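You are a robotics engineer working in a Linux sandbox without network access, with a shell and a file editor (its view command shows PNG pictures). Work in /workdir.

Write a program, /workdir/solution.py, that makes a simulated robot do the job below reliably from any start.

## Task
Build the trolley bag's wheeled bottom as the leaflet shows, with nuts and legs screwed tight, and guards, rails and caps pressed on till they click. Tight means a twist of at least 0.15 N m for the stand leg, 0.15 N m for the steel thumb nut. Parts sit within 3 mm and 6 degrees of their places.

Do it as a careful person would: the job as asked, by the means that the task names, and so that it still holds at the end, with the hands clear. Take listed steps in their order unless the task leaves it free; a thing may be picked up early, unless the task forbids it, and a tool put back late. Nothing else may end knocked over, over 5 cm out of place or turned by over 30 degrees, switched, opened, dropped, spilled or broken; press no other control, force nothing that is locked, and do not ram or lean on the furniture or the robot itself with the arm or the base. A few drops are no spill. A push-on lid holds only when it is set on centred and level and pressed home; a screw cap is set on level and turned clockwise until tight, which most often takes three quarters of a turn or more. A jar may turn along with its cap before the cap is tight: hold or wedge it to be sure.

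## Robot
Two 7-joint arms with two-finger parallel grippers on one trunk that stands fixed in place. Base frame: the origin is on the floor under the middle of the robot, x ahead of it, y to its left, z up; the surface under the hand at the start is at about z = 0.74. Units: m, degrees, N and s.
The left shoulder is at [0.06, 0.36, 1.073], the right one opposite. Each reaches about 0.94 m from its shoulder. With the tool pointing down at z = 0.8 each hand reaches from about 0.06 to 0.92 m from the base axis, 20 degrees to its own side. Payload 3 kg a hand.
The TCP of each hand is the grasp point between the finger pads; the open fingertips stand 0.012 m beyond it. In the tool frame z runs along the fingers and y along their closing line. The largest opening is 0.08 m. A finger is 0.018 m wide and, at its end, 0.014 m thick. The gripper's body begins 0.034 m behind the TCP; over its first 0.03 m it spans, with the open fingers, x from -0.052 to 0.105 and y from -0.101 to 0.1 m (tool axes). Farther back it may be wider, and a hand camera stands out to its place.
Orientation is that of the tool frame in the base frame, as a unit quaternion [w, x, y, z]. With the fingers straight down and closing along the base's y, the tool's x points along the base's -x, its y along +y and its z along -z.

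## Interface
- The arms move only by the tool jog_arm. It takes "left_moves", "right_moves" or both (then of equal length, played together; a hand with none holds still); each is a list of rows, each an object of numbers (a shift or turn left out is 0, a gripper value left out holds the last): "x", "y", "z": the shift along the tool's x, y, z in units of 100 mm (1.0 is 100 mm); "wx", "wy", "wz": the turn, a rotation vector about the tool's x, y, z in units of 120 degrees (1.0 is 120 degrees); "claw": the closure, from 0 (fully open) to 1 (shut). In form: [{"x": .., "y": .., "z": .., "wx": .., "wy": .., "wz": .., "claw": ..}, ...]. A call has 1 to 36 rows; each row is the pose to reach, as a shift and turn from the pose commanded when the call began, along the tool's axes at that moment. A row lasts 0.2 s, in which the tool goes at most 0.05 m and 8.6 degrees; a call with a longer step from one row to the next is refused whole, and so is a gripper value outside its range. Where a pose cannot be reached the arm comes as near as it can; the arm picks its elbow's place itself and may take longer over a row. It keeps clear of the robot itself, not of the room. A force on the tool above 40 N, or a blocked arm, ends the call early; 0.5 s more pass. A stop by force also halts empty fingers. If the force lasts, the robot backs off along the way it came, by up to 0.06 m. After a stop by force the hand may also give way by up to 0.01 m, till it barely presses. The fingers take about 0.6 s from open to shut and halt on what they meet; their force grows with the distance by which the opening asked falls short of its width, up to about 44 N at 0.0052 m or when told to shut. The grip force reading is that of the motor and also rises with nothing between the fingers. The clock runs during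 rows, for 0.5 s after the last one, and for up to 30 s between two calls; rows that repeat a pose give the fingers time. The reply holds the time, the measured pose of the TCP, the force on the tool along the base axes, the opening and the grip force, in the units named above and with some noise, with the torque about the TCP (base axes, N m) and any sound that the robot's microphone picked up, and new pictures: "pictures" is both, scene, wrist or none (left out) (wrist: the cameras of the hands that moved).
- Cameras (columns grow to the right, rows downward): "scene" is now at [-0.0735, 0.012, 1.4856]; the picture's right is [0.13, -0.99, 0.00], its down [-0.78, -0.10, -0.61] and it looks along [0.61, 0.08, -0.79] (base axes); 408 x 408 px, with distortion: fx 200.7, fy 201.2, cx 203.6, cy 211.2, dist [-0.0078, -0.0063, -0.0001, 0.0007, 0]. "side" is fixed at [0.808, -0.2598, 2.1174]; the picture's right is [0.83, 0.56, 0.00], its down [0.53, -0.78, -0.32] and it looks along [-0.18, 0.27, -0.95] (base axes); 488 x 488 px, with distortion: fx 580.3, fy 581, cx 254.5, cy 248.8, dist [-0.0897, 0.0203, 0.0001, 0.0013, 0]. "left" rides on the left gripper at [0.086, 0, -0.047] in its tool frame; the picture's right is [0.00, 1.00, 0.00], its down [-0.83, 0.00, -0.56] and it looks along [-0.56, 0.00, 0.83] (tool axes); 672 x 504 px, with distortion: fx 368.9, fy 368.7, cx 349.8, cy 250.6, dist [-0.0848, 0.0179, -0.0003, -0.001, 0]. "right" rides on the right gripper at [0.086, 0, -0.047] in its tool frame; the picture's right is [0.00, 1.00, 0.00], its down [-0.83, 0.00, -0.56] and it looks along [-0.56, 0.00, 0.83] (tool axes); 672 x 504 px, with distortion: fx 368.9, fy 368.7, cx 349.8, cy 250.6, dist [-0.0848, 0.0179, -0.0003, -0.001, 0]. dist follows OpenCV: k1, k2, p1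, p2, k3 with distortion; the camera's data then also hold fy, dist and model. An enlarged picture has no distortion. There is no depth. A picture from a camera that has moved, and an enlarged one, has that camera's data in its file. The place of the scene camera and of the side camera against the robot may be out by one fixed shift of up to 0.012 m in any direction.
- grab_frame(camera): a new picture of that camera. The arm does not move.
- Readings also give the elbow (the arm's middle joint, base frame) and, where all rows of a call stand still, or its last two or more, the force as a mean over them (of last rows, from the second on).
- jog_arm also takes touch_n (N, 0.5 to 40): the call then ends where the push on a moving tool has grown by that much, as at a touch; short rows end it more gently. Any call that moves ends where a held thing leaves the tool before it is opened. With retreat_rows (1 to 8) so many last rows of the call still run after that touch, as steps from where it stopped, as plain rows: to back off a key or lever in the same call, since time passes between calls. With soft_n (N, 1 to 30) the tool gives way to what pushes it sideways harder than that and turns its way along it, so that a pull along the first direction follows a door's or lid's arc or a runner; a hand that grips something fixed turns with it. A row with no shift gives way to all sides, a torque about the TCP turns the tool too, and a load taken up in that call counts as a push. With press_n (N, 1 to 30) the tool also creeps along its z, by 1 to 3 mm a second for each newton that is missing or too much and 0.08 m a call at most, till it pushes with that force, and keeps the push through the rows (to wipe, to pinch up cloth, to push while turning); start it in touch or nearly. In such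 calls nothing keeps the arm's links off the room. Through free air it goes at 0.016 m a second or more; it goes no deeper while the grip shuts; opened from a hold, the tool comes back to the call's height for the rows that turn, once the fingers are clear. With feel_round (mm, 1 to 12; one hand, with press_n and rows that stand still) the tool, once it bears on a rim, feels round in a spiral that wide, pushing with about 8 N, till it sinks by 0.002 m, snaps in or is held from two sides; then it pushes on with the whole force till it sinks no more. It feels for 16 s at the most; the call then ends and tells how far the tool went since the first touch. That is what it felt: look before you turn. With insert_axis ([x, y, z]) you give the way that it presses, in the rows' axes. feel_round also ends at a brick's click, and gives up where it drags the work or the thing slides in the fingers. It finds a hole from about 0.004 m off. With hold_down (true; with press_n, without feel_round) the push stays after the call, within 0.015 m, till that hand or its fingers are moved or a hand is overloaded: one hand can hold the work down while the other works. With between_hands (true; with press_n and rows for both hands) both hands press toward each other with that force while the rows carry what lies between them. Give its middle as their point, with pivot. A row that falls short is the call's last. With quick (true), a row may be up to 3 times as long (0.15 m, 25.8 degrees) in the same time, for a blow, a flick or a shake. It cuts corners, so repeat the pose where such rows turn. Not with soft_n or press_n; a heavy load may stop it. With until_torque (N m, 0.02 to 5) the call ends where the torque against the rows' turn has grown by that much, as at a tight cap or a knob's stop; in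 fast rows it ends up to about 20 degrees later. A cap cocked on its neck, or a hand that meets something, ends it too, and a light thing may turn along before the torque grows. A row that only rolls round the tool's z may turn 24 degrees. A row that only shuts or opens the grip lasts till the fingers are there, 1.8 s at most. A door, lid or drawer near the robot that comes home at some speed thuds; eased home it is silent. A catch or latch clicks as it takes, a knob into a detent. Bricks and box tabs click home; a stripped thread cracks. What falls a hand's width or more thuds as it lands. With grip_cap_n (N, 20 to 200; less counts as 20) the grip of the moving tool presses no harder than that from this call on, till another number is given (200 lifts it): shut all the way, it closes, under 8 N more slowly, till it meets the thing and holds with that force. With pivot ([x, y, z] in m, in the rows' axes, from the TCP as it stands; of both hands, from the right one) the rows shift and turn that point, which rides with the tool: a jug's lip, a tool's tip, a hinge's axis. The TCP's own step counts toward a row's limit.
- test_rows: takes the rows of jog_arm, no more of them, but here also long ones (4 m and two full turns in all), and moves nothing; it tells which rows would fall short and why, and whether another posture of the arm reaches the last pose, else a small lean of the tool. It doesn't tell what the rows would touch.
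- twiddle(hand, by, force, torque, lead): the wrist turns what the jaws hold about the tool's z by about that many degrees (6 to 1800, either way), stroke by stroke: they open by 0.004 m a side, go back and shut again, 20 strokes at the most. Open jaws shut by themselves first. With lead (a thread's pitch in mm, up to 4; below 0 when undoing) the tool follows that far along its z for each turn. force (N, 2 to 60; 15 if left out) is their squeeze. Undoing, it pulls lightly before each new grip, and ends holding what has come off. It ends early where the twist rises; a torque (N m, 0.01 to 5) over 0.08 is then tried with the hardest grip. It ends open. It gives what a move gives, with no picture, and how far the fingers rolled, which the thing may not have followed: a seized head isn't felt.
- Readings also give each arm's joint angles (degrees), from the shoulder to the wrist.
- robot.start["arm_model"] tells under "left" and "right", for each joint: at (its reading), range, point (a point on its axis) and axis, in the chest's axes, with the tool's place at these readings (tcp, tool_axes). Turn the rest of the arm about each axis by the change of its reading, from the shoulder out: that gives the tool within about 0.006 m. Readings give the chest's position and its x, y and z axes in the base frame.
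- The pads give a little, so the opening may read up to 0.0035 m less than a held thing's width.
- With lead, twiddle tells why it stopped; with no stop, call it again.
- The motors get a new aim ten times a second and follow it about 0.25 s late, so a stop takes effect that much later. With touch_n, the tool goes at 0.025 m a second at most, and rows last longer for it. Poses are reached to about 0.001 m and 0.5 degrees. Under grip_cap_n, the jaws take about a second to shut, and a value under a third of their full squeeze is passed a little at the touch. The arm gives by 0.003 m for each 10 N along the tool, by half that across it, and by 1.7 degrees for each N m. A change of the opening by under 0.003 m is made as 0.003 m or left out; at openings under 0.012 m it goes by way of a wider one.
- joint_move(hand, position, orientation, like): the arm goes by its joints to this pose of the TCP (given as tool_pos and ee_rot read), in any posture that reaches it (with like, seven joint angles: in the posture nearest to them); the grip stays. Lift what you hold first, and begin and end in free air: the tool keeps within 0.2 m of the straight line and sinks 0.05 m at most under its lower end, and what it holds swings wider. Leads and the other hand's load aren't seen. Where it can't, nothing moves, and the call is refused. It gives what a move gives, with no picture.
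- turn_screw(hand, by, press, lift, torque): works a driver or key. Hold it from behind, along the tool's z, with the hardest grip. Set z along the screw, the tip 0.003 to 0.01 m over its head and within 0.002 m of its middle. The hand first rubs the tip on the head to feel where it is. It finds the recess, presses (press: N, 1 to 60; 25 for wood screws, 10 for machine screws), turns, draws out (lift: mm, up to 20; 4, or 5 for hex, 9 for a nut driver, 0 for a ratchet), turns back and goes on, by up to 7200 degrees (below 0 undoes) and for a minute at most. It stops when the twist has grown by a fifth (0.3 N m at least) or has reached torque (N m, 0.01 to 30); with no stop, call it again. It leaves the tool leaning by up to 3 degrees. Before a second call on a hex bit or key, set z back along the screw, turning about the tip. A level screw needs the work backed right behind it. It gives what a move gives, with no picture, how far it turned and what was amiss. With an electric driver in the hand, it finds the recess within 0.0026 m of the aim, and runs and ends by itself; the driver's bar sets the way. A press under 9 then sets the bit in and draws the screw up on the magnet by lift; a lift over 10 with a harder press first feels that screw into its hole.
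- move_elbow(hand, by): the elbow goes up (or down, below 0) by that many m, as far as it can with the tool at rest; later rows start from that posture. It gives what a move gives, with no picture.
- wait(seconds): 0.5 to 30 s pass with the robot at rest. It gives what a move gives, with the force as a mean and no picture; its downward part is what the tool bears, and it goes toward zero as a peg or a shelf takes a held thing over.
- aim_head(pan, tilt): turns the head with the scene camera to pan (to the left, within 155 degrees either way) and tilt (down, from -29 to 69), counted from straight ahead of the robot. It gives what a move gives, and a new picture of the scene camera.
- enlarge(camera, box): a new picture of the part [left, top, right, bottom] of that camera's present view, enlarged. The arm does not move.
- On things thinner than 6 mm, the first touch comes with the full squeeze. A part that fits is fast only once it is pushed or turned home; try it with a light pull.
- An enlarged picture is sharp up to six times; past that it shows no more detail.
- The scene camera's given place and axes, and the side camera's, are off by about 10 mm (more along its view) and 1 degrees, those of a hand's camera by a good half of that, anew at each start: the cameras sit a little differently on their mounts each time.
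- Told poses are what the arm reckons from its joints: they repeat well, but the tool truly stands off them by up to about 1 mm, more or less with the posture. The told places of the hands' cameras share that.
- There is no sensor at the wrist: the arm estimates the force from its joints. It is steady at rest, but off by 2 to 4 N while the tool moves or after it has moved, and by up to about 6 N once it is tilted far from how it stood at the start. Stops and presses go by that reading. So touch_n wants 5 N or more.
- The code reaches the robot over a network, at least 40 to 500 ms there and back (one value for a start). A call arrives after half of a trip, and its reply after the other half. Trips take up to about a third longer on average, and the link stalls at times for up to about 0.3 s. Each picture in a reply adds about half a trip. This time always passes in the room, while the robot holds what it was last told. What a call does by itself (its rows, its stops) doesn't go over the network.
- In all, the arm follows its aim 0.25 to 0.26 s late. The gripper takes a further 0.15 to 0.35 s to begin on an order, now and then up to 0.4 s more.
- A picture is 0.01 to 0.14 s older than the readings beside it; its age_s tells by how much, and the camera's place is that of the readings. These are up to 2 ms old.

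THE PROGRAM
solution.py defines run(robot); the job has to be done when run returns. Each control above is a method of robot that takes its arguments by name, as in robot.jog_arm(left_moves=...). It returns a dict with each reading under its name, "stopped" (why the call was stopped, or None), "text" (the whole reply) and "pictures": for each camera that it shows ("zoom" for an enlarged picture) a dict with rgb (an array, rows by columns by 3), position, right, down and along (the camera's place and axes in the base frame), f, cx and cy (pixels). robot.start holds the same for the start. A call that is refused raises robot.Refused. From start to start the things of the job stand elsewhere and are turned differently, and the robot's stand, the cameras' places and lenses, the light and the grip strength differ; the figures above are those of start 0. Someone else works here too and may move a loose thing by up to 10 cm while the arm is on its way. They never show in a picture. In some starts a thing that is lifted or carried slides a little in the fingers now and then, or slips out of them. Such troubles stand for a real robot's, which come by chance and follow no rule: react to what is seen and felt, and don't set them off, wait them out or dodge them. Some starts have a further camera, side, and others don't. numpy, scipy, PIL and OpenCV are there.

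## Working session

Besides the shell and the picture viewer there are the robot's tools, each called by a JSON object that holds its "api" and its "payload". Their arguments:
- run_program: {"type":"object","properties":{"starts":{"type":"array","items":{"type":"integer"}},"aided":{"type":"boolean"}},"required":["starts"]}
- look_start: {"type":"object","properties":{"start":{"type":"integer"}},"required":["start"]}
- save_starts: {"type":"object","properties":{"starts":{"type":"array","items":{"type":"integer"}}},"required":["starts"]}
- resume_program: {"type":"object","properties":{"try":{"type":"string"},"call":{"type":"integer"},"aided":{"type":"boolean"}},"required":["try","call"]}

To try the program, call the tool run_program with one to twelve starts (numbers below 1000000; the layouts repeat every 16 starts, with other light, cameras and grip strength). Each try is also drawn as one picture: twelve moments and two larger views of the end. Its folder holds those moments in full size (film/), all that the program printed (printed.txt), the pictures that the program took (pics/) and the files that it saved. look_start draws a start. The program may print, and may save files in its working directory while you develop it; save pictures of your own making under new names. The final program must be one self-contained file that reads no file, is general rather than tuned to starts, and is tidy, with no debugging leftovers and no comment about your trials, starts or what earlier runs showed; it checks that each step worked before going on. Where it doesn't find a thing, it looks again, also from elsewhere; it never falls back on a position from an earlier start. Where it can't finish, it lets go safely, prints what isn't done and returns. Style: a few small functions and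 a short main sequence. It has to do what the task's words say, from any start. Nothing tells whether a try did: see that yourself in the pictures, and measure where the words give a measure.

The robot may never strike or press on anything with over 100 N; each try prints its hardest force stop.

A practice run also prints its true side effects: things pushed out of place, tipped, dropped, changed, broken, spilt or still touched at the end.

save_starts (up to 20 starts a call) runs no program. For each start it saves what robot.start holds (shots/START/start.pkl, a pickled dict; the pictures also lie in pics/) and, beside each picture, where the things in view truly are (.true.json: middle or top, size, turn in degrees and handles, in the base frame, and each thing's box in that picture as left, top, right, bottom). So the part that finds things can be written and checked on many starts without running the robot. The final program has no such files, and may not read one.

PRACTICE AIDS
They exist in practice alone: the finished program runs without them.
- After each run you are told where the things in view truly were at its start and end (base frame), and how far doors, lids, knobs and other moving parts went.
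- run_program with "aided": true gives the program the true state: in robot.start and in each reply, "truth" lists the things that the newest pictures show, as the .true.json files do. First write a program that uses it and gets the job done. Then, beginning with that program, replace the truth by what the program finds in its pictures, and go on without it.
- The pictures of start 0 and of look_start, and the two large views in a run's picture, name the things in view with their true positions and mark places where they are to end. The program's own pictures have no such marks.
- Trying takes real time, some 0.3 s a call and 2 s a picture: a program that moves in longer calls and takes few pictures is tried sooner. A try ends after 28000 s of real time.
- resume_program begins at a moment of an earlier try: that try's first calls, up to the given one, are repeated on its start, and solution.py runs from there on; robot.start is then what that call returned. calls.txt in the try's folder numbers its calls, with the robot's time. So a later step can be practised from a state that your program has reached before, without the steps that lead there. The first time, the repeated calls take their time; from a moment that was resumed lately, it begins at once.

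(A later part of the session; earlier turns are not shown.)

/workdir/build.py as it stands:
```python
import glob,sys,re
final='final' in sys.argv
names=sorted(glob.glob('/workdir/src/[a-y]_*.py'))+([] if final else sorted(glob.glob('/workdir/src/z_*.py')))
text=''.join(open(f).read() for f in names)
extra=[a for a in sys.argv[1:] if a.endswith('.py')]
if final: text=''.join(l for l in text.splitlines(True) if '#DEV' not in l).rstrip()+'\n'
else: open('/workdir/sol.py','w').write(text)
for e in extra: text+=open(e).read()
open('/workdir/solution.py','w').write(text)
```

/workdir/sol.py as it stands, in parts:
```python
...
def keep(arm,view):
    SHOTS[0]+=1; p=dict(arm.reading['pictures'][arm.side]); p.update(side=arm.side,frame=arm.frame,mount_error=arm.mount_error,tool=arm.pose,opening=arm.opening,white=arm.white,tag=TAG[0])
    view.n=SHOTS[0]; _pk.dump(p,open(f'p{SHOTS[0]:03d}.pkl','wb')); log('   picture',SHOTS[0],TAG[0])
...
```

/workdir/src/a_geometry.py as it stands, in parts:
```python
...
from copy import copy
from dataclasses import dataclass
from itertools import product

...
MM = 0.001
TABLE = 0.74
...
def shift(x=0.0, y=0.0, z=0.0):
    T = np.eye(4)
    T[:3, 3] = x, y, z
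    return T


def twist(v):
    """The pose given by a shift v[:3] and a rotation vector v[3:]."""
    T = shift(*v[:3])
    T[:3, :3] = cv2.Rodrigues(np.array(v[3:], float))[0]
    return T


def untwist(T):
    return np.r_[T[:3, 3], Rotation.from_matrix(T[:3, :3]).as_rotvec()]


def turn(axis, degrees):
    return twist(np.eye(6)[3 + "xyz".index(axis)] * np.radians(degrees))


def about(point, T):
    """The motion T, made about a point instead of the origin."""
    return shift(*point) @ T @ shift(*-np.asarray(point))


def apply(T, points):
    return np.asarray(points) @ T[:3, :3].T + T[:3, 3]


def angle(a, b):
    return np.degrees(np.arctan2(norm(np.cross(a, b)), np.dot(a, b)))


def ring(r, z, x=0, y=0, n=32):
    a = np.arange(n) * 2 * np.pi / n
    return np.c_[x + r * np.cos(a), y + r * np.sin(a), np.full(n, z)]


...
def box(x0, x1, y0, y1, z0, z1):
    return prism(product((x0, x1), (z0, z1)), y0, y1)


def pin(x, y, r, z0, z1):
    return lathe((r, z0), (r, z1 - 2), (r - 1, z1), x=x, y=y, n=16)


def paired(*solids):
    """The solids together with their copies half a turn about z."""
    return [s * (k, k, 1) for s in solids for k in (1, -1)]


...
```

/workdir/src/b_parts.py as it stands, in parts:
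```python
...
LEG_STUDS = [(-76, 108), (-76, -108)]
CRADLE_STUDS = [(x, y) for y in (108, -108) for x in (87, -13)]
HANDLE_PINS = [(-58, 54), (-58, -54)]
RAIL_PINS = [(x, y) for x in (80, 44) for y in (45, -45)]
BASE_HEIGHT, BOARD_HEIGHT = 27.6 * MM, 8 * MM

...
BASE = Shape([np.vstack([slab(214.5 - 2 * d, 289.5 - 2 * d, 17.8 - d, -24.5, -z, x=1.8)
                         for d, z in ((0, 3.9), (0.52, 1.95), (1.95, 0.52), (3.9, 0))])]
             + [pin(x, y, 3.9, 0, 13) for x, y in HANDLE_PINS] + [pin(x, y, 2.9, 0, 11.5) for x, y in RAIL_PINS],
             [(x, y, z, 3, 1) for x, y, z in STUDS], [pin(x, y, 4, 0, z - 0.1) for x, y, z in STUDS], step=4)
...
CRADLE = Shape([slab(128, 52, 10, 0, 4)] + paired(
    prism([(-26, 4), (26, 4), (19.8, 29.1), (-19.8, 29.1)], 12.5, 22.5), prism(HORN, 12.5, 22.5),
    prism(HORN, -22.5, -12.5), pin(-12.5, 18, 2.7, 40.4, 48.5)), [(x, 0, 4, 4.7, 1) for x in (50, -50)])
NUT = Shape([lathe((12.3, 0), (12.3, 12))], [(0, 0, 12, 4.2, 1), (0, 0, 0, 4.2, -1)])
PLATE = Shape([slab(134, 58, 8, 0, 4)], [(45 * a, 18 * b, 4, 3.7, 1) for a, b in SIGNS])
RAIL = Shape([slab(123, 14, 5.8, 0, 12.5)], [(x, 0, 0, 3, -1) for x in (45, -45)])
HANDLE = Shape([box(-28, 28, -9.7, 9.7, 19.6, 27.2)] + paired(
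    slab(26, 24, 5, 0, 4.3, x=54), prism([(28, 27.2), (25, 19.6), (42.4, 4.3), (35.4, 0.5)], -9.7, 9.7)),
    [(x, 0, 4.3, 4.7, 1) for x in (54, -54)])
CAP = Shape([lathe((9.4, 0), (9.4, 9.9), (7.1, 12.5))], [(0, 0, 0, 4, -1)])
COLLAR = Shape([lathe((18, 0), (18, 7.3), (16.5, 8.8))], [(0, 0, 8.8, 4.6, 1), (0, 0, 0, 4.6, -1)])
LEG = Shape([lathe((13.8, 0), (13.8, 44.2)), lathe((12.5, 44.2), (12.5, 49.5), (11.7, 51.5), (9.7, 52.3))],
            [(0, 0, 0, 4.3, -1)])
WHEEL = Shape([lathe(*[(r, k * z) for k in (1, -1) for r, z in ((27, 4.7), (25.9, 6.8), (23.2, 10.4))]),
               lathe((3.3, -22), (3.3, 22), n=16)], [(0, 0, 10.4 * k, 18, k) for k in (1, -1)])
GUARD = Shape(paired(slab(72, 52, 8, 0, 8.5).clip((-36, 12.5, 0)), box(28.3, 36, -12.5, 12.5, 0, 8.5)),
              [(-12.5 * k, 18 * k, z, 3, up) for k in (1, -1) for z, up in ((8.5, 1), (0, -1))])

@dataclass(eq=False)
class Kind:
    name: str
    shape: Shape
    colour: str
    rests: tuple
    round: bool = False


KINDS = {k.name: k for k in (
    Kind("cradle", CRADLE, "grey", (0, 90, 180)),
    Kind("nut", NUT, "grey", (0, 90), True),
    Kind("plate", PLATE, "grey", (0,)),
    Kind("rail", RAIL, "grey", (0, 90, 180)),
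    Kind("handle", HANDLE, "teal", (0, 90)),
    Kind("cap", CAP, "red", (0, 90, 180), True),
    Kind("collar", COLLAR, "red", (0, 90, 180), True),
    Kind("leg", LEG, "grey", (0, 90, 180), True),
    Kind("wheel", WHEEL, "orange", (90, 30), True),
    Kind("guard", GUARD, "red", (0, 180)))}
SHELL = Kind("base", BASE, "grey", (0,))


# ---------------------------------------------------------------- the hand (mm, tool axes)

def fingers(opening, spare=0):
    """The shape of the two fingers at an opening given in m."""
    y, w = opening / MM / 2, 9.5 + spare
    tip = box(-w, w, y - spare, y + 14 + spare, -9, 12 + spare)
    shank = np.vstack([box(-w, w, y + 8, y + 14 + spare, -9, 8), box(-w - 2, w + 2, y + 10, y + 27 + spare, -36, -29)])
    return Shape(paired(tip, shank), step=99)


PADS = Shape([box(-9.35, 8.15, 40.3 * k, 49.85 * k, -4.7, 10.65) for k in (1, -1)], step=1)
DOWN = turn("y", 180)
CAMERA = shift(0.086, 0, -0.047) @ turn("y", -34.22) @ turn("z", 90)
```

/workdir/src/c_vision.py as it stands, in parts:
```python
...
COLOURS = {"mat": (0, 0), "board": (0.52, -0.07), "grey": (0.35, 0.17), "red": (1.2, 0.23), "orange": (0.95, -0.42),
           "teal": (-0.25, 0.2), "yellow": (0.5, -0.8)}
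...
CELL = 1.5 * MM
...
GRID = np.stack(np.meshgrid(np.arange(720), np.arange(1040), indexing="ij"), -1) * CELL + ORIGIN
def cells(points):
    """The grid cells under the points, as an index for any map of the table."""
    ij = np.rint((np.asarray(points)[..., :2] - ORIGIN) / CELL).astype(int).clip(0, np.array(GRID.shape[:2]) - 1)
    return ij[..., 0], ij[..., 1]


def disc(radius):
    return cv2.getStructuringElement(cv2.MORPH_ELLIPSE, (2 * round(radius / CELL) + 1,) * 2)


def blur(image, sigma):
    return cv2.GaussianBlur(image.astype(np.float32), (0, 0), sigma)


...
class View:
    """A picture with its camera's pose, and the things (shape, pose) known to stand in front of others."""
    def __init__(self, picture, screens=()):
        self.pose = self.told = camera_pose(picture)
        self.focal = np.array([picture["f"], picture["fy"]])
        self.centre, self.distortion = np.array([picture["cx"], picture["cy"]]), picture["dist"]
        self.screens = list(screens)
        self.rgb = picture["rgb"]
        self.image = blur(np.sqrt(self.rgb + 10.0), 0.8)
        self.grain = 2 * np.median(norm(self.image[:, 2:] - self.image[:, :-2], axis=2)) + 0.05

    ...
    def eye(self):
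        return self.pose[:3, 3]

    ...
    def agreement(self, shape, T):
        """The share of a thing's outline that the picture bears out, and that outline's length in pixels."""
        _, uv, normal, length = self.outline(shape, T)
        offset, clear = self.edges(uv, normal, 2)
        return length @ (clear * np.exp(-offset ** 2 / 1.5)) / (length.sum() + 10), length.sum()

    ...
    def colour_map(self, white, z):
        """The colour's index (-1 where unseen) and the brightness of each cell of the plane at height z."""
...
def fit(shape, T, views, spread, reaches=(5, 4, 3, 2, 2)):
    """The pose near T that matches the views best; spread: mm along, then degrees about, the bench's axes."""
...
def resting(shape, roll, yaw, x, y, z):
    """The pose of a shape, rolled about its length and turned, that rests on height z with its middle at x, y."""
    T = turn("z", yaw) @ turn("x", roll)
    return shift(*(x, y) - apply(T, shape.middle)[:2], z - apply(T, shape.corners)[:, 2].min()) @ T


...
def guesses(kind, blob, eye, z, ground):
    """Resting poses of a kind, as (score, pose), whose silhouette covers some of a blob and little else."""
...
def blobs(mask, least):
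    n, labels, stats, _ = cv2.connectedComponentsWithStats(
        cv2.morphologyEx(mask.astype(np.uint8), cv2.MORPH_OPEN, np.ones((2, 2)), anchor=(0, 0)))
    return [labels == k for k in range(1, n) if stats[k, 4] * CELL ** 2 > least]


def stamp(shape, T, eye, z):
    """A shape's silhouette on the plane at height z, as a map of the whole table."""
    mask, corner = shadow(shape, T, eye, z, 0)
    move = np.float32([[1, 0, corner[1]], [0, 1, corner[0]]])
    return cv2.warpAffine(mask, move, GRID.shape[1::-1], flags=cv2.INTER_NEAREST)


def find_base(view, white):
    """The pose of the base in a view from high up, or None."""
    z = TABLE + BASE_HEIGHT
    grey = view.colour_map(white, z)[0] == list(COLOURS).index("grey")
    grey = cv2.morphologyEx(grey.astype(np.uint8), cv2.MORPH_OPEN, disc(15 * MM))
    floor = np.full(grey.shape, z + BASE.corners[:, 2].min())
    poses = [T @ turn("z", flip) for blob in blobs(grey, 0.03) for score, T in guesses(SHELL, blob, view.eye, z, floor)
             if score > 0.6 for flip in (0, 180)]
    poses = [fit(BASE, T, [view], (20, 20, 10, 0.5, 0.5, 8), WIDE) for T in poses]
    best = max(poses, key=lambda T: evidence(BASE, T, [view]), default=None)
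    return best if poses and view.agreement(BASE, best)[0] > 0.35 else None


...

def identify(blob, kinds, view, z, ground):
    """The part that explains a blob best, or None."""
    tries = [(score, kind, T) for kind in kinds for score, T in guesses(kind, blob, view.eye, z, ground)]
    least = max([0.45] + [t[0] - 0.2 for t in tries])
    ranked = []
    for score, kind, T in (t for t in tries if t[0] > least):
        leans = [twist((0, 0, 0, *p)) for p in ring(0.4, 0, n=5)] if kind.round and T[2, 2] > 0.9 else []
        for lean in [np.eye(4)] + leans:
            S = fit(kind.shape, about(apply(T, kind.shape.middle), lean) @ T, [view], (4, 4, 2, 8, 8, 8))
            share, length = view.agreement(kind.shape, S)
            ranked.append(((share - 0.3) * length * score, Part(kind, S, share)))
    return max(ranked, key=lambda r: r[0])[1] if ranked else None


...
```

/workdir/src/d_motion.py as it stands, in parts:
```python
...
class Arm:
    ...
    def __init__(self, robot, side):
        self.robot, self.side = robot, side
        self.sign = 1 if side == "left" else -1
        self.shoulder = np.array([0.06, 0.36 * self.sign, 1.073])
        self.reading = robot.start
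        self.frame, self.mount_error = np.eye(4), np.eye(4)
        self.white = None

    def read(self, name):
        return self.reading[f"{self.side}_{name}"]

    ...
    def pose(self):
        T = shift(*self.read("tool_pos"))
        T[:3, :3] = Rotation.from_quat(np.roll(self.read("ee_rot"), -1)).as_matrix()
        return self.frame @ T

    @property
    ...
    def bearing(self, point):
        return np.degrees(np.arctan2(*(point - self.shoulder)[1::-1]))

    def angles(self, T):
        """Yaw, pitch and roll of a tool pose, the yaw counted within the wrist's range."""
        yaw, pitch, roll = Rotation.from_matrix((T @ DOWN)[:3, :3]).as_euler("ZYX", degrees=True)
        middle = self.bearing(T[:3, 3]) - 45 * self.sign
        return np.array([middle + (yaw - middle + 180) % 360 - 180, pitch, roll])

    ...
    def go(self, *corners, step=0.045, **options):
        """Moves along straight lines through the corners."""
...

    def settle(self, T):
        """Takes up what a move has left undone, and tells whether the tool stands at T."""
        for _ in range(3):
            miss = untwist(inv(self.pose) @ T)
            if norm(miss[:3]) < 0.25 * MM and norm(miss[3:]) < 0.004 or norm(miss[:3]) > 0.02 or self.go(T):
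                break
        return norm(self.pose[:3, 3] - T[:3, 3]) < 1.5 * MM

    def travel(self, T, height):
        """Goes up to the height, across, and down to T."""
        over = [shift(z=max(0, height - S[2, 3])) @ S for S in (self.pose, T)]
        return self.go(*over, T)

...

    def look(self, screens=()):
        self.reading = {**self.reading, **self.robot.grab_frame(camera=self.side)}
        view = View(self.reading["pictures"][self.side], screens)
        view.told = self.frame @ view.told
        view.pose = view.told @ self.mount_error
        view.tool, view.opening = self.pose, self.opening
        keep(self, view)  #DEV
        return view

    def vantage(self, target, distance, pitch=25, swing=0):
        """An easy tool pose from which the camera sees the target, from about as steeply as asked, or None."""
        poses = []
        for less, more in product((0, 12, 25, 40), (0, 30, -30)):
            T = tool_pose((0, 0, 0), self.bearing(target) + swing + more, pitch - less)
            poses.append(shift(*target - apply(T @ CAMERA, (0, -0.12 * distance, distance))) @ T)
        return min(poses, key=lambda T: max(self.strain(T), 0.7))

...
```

```bash
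cd /workdir && python3 - <<'E'
s=open('src/b_parts.py').read()
s=s.replace("27.6 * MM, 8","27.7 * MM, 8")
i=s.index('@dataclass'); j=s.index('# ---------------------------------------------------------------- the hand')
s=s[:i]+'''@dataclass(eq=False)
class Kind:
    """A kind of part and how it is handled."""
    name: str
    shape: Shape
    colour: str
    rests: tuple  # the rolls about its x axis in which it can lie; it is mounted in the first
    holds: tuple  # ways to grip it: (height of the contact, closing direction, width, fingertips' overlap past it)
    lead: float  # how far above its seat it meets what guides it
    round: bool = False
    finish: str = ""
    thumbs: tuple = ()  # places on its top where a fingertip presses it home


KINDS = {k.name: k for k in (
    Kind("cradle", CRADLE, "grey", (0, 90, 180), ((25, 0, 45, 9),), 14),
    Kind("nut", NUT, "grey", (0, 90), ((6, 0, 24.6, 5),), 10, True, "screw"),
    Kind("kick plate", PLATE, "grey", (0,), ((2, 0, 58, 5),), 11.5),
    Kind("rail", RAIL, "grey", (0, 90, 180), ((6.5, 0, 14, 5),), 7.5, False, "click", ((45, 0, 12.5), (-45, 0, 12.5))),
    Kind("handle", HANDLE, "teal", (0, 90), ((23.5, 0, 19.4, 9),), 13),
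    Kind("cap", CAP, "red", (0, 90, 180), ((6, 0, 18.8, 4.5),), 8.7, True, "click", ((0, 0, 12.5),)),
    Kind("collar", COLLAR, "red", (0, 90, 180), ((4.4, 0, 36, 3.4),), 18, True),
    Kind("leg", LEG, "grey", (0, 90, 180), ((36, 0, 27.6, 9),), 9, True, "screw"),
    Kind("wheel", WHEEL, "orange", (90, 30), ((16, 0, 20.8, 6),), 19, True),
    Kind("guard", GUARD, "red", (0, 180), ((4.3, 0, 52, 3.3), (4.3, 90, 72, 3.3)), 19, False, "click",
         ((-12.5, 22, 8.5), (12.5, -22, 8.5))))}
SHELL = Kind("base", BASE, "grey", (0,), (), 0)


@dataclass(eq=False)
class Part:
    kind: Kind
    pose: np.ndarray
    trust: float = 1.0

    @property
    def shape(self):
        return self.kind.shape

    @property
    def middle(self):
        return apply(self.pose, self.shape.middle)


def leaflet():
    """The parts in the order of the leaflet, each with its pose in the base's axes."""
    def at(name, spots, z, yaw=0):
        kind = KINDS[name]
        return [Part(kind, shift(x * MM, y * MM, z * MM) @ turn("z", yaw) @ turn("x", kind.rests[0])) for x, y in spots]

    cradles = [(37, 108), (37, -108)]
    return (at("cradle", cradles, 0) + at("nut", CRADLE_STUDS, 4) + at("kick plate", [(62, 0)], 0, 90)
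            + at("rail", [(80, 0), (44, 0)], 4, 90) + at("handle", [(-58, 0)], 0, 90) + at("cap", HANDLE_PINS, 4.3)
            + at("collar", LEG_STUDS, 0) + at("leg", LEG_STUDS, 8.8) + at("wheel", cradles, 32.4)
            + at("guard", cradles, 40.4))


'''+s[j:]
s=s.replace('PADS =','''def hand_points(width):
    """Points all over the hand, with its fingers opened to pass a thing of this width in mm."""
    y = min(width / 2 + 3.5, 40)
    finger = [lattice(-9, 9, y, y + 14, -9, 12, 2), lattice(-10, 10, y + 8, y + 19, -19, -9, 4),
              lattice(-11, 11, y + 10, y + 26, -34, -19, 4)]
    body = [lattice(-23, 23, -103, 103, -110, -33.5, 7), lattice(-54, -22, -19, 19, -84, -41, 7),
            lattice(78, 108, -24, 24, -85, -49, 7), lattice(-48, 48, -48, 48, -200, -110, 12),
            lattice(-65, 65, -65, 65, -280, -160, 16)]
    return np.vstack(paired(*finger) + body) * MM


PADS =''')
open('src/b_parts.py','w').write(s)

s=open('src/a_geometry.py').read()
s=s.replace('''def pin(''','''def lattice(x0, x1, y0, y1, z0, z1, step):
    """Points on the faces of a box."""
    axes = [np.linspace(a, b, int(np.ceil((b - a) / step)) + 1) for a, b in ((x0, x1), (y0, y1), (z0, z1))]
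    points = np.array(list(product(*axes)))
    return points[((points == (x0, y0, z0)) | (points == (x1, y1, z1))).any(1)]


def pin(''').replace("from itertools","from functools import lru_cache\nfrom itertools")
open('src/a_geometry.py','w').write(s)
s=open('src/b_parts.py').read()
s=s.replace("def hand_points","@lru_cache(maxsize=None)\ndef hand_points"); open('src/b_parts.py','w').write(s)

s=open('src/c_vision.py').read()
i=s.index('@dataclass(eq=False)\nclass Part'); j=s.index('def identify')
s=s[:i]+s[j:]
i=s.index('def identify')
s=s[:i]+'''def tidied(kind, T):
    """The same pose, with a round part turned about its axis so that its x axis lies level."""
    if kind.round and abs(T[2, 2]) < 0.9999:
        return T @ turn("z", np.degrees(np.arctan2(-T[2, 0], T[2, 1])))
    return T


def identify(blob, kinds, view, z, ground):
    """The part that explains a blob best, or None."""
    tries = [(score, kind, T) for kind in kinds for score, T in guesses(kind, blob, view.eye, z, ground)]
    least = max([0.45] + [t[0] - 0.2 for t in tries])
    ranked = []
    for score, kind, T in (t for t in tries if t[0] > least):
        leans = [twist((0, 0, 0, *p)) for p in ring(0.4, 0, n=5)] if kind.round and T[2, 2] > 0.9 else []
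        for lean in [np.eye(4)] + leans:
            S = fit(kind.shape, about(apply(T, kind.shape.middle), lean) @ T, [view], (4, 4, 2, 8, 8, 8))
            share, length = view.agreement(kind.shape, S)
            ranked.append(((share - 0.3) * length * score, Part(kind, S, share)))
    return max(ranked, key=lambda r: r[0])[1] if ranked else None


def detect(view, masks, kinds, z, ground):
    """The parts of these kinds that show in a view, given a mask of the table for each colour."""
    parts = []
    for colour in sorted({k.colour for k in kinds}):
        todo = blobs(masks[colour], 130 * MM ** 2)
        while todo:
            blob = todo.pop()
            part = identify(blob, [k for k in kinds if k.colour == colour], view, z, ground)
            if part and part.trust > 0.35:
                parts.append(part)
                rest = blob & ~grown(stamp(part.shape, part.pose, view.eye, z), 2 * CELL)
                todo += blobs(rest, 200 * MM ** 2) if rest.sum() < 0.9 * blob.sum() else []
    return parts


def raise_relief(heights, shape, T):
    """Enters the upper side of a shape into a map of heights."""
    for solid, planes in zip(shape.solids, shape.planes):
        i, j = cells(apply(T, solid))
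        window = np.s_[i.min():i.max() + 1, j.min():j.max() + 1]
        p = planes @ inv(T)
        z = -(GRID[window] @ p[:, :2].T + p[:, 3] - 0.3 * MM) / np.where(abs(p[:, 2]) < 1e-6, 1e-6, p[:, 2])
        top, bottom = z[..., p[:, 2] > -1e-6].min(2), z[..., p[:, 2] <= -1e-6].max(2)
        heights[window] = np.maximum(heights[window], np.where(top > bottom, top - 0.3 * MM, 0))


class Bench:
    """What is known of the table: the base, the boards, the loose parts and those that are mounted."""
    LEVEL = TABLE + 12 * MM

    def __init__(self, base):
        self.base = base
        self.loose, self.mounted = [], []
        self.mat, self.board = np.zeros((2, *GRID.shape[:2]), np.float32)

    def things(self):
        """The mounted parts as (shape, pose); their own poses are kept in the base's axes."""
        return [(p.shape, self.base @ p.pose) for p in self.mounted]

    def footprint(self, shape, T):
        return stamp(shape, T, T[:3, 3] + (0, 0, 99), TABLE)

    def on_mat(self):
        seen = cv2.findNonZero(grown(self.mat > 0, -4 * MM).astype(np.uint8))
        return cv2.fillConvexPoly(np.zeros(self.mat.shape, np.uint8), cv2.convexHull(seen), 1) > 0

    def clutter(self):
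        """Where something other than the kit, such as the leaflet, stands on the mat."""
        free = (self.mat + self.board > 0) | ~self.on_mat() | grown(self.footprint(BASE, self.base), 15 * MM)
        for part in self.loose:
            free |= self.footprint(part.shape, part.pose) > 0
        return grown(grown(~grown(grown(free, -2 * CELL), 2 * CELL), -40 * MM), 40 * MM)

    def ground(self):
        """The height of what a loose part would lie on, cell by cell."""
        board = blur(self.board * self.on_mat(), 5) > blur(self.mat, 5)
        return np.where(self.footprint(BASE, self.base), self.base[2, 3], TABLE + BOARD_HEIGHT * board)

    def heights(self, without=None):
        """The height of everything on the table, cell by cell."""
        depth = cv2.distanceTransform(self.clutter().astype(np.uint8), cv2.DIST_L2, 3) * CELL
        heights = self.ground() + np.where(depth > 0, 0.04 + 3 * depth, 0)
        for shape, T in [(BASE, self.base)] + self.things() + [(p.shape, p.pose) for p in self.loose if p is not without]:
            raise_relief(heights, shape, T)
        return heights

    def masks(self, view, white):
        """For each colour, the cells where the view shows something of that colour that may be a part."""
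        index, light = view.colour_map(white, self.LEVEL)
        seen = {name: index == k for k, name in enumerate(COLOURS)}
        self.mat += seen["mat"]
        self.board += seen["board"]
        base = stamp(BASE, self.base, view.eye, self.LEVEL)
        level = (light * 40).astype(np.uint8)
        stands_out = cv2.absdiff(level, cv2.medianBlur(level, 61)) > 8
        seen["grey"] &= self.on_mat() & ~grown(base, 3 * MM) | stands_out & grown(base, -12 * MM)
        return seen

'''
s=s.replace('''def blur(image''','''def grown(mask, by):
    """A mask with its border moved out, or in for a length below 0."""
    return (cv2.dilate if by > 0 else cv2.erode)(mask.astype(np.uint8), disc(abs(by))) > 0


def blur(image''')
s=s.replace("grey = cv2.morphologyEx(grey.astype(np.uint8), cv2.MORPH_OPEN, disc(15 * MM))","grey = grown(grown(grey, -15 * MM), 15 * MM)")
s=s.replace("self.grain = 2 * np.median(norm(self.image[:, 2:] - self.image[:, :-2], axis=2)) + 0.05","self.grain = 2 * np.median(norm(self.image[:, 2:] - self.image[:, :-2], axis=2)) + 0.1")
open('src/c_vision.py','w').write(s)

s=open('src/d_motion.py').read()
s=s.replace('''        self.frame, self.mount_error = np.eye(4), np.eye(4)
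''','''        self.frame, self.sag, self.mount_error = np.eye(4), np.eye(4), np.eye(4)
''').replace("        return self.frame @ T\n","        return self.sag @ self.frame @ T\n")
i=s.index('    def settle'); j=s.index('    def travel')
s=s[:i]+'''    def settle(self, T):
        """Takes up what a move has left undone; the arm moves in whole mm along the base's axes."""
        for _ in range(3):
            miss = (T[:3, 3] - self.pose[:3, 3]) / MM
            step = np.where(abs(miss) > 0.6, np.rint(miss), 0) * MM
            aim = (T if norm(untwist(inv(self.pose) @ T)[3:]) > 0.01 else self.pose).copy()
            aim[:3, 3] = self.pose[:3, 3] + step
            if np.allclose(aim, self.pose) or self.go(aim):
                break
        return norm(self.pose[:3, 3] - T[:3, 3]) < 2 * MM

'''+s[j:]
i=s.index('    def look'); j=s.index('    def vantage')
s=s[:i]+'''    def look(self, screens=()):
        """A new picture. The camera's told place is steadier than the tool's, so the tool's is tied to it."""
        self.reading = {**self.reading, **self.robot.grab_frame(camera=self.side)}
        view = View(self.reading["pictures"][self.side])
        view.told = self.frame @ view.told
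        view.pose = view.told @ self.mount_error
        view.tool = view.told @ inv(CAMERA)
        self.sag = shift(*view.tool[:3, 3] - self.pose[:3, 3]) @ self.sag
        view.screens = [(fingers(self.opening, 4 if self.white is None else 0.5), view.tool), *screens]
        keep(self, view)  #DEV
        return view

'''+s[j:]
open('src/d_motion.py','w').write(s)
E
cat > src/e_plan.py <<'E'

# ---------------------------------------------------------------- planning

LEANS = (0, 12, 20, 28, 36, 44, 52, 62, 70, 90, 110, 118, 128, 136, 144, 152, 160, 180)
SPOTS = [(x, y) for x in (-6, -88, -150, 60) for y in (0, 50, -50)] + [(-150, 110), (-150, -110)]


@dataclass(eq=False)
class Grasp:
    tool: np.ndarray  # the tool's pose in the part's axes
    width: float
    cost: float


@dataclass(eq=False)
class Move:
    """An arm takes a part with a grasp and puts it at a goal; stroke is how far it can turn it there."""
    cost: float
    arm: Arm
    grasp: Grasp
    spin: np.ndarray  # the turn about its own axis that brings a round part under the grasp
    goal: np.ndarray
    stroke: float = 0


@lru_cache(maxsize=None)
def grasps(kind):
    upright = turn("x", -kind.rests[0])
    leans = sorted({k * lean for lean in LEANS for k in (1, -1) if kind.round or lean < 40})
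    return [Grasp(upright @ shift(z=z * MM) @ turn("z", yaw) @ turn("y", lean) @ DOWN @ shift(z=(over - less - 12) * MM),
                  width, abs(lean) / 15 + less / 2 + 3 * n)
            for n, (z, yaw, width, over) in enumerate(kind.holds) for lean in leans for less in (0, 1, 2, 3) if less < over]


def spins(kind):
    """The turns that leave a part looking the same and standing the same way."""
    stance = turn("x", kind.rests[0])
    step = 15 if kind.round and kind.rests[0] == 0 else 180
    return [inv(stance) @ turn("z", a) @ stance for a in range(0, 360, step)]


def tilt(kind, T):
    """How far a part is from standing as it does when mounted."""
    return angle((T @ turn("x", -kind.rests[0]))[:3, 2], (0, 0, 1))


class Planner:
    """Chooses arms and grasps for one part among the other things on the bench."""

    def __init__(self, arms, bench, part):
        self.arms, self.bench, self.kind = arms, bench, part.kind
        self.heights = bench.heights(without=part)
        self.margins = [(cv2.dilate(self.heights, disc(m * CELL)), cost) for m, cost in ((3, 0), (1, 1.5), (0, 5))]

    def cost(self, arm, part_pose, grasp):
        """What it costs an arm to stand at a grasp; infinite where it cannot."""
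        tool = part_pose @ grasp.tool
        if tool[2, 2] > -0.3 or abs(tool[2, 1]) > 0.62:
            return np.inf
        strain = max(arm.strain(tool), arm.strain(shift(z=0.08) @ tool))
        if strain > 1:
            return np.inf
        points = apply(tool, hand_points(grasp.width))
        under = cells(points)
        room = next((cost for heights, cost in self.margins if (points[:, 2] - heights[under]).min() > 0.6 * MM), np.inf)
        return room + 3 * strain ** 2 + abs(arm.angles(tool)[0] - arm.bearing(tool[:3, 3])) / 120

    def picks(self, pose):
        """The best way for each arm to take the part from a pose with each grasp."""
        for arm, grasp in product(self.arms, grasps(self.kind)):
            cost, spin = min(((self.cost(arm, pose @ s, grasp), s) for s in spins(self.kind)), key=lambda c: c[0])
            if cost < np.inf:
                yield Move(cost + grasp.cost, arm, grasp, spin, pose)

    def mounting(self, pick, seat):
        """The pick carried on to the seat, with the widest stroke there for a part that is screwed on."""
        poses = [seat @ s for s in spins(self.kind)]
        costs = np.array([self.cost(pick.arm, T, pick.grasp) for T in poses])
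        moves = []
        for steps in range(3, 11) if self.kind.finish == "screw" else [0]:
            swept = np.max([np.roll(costs, k) for k in range(steps + 1)], 0)
            moves.append(replace(pick, cost=pick.cost + swept.min() + (8 / steps if steps else 0),
                                 goal=poses[swept.argmin()], stroke=15 * steps))
        return min(moves, key=lambda m: m.cost)

    def direct(self, pose, seat):
        """The best move from a pose straight to the seat, or None."""
        best = None
        for pick in sorted(self.picks(pose), key=lambda m: m.cost):
            if best and best.cost < pick.cost:
                break
            move = self.mounting(pick, seat) if (seat @ pick.grasp.tool)[2, 2] < -0.75 else None
            best = move if move and move.cost < (best.cost if best else np.inf) else best
        return best

    def stands(self, roll):
        """Free and flat places for the part, rolled so, each as a list of its poses there."""
        ground, shape = self.bench.ground(), self.kind.shape
        for spot in SPOTS:
            x, y, _ = apply(self.bench.base, np.array([*spot, 0]) * MM)
            z = ground[cells((x, y))]
            poses = [resting(shape, roll, yaw, x, y, z) for yaw in range(0, 360, 15)]
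            yield [T for T in poses if abs(self.margins[0][0][cells(apply(T, shape.points))] - z).max() < MM]

    def set_down(self, pose, seat, roll):
        """The best move to a place from where the part, rolled so, can go on; or None."""
        picks = list(self.picks(pose))
        moves = []
        for poses in self.stands(roll):
            poses = [T for T in poses if norm(untwist(inv(pose) @ T)[:3]) > 0.02 or tilt(self.kind, pose) > 1]
            moves += sorted((replace(p, cost=p.cost + self.cost(p.arm, T, p.grasp), goal=T) for p in picks for T in poses),
                            key=lambda m: m.cost)[:3]
        for move in sorted((m for m in moves if m.cost < np.inf), key=lambda m: m.cost):
            if roll != self.kind.rests[0] or self.direct(move.goal, seat):
                return move
        return None

    def next_move(self, pose, seat):
        """The next move for the part, and whether it ends on the seat."""
        move = self.direct(pose, seat) if tilt(self.kind, pose) < 0.1 else None
        if move:
            return move, True
        move = self.set_down(pose, seat, self.kind.rests[0])
        if not move and self.kind.round and tilt(self.kind, pose) > 120:
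            move = self.set_down(pose, seat, 90)
        return move, False

E
sed -i 's/^from dataclasses import dataclass/from dataclasses import dataclass, replace/' src/a_geometry.py; python3 build.py && python3 -c "import sol; print(len(sol.hand_points(20)))"
```

```text
3886
```

```bash
cd /workdir && ls && wc -l src/*.py && cat build.py
```

```text
build.py
cal0.py
cal1.pkl
cal1.py
cal2.pkl
cal2.py
cal2b.pkl
cal3.py
cal9.pkl
cal9b.pkl
col.py
data
e1.py
e2.py
exp_head.py
geo.py
lib0.py
m.py
mont.py
ortho.py
pf.py
pfit.py
pics
runs
shots
sol.py
solution.py
src
start0
t1.py
t10.py
t11.py
t12.py
t13.py
t14.py
t2.py
t3.py
t4.py
t5.py
t6.py
t7.py
t8.py
t9.py
v
  153 src/a_geometry.py
  119 src/b_parts.py
  389 src/c_vision.py
  118 src/d_motion.py
  127 src/e_plan.py
   29 src/z_dev.py
  935 total
import glob,sys,re
final='final' in sys.argv
names=sorted(glob.glob('/workdir/src/[a-y]_*.py'))+([] if final else sorted(glob.glob('/workdir/src/z_*.py')))
text=''.join(open(f).read() for f in names)
extra=[a for a in sys.argv[1:] if a.endswith('.py')]
if final: text=''.join(l for l in text.splitlines(True) if '#DEV' not in l).rstrip()+'\n'
else: open('/workdir/sol.py','w').write(text)
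for e in extra: text+=open(e).read()
open('/workdir/solution.py','w').write(text)
```

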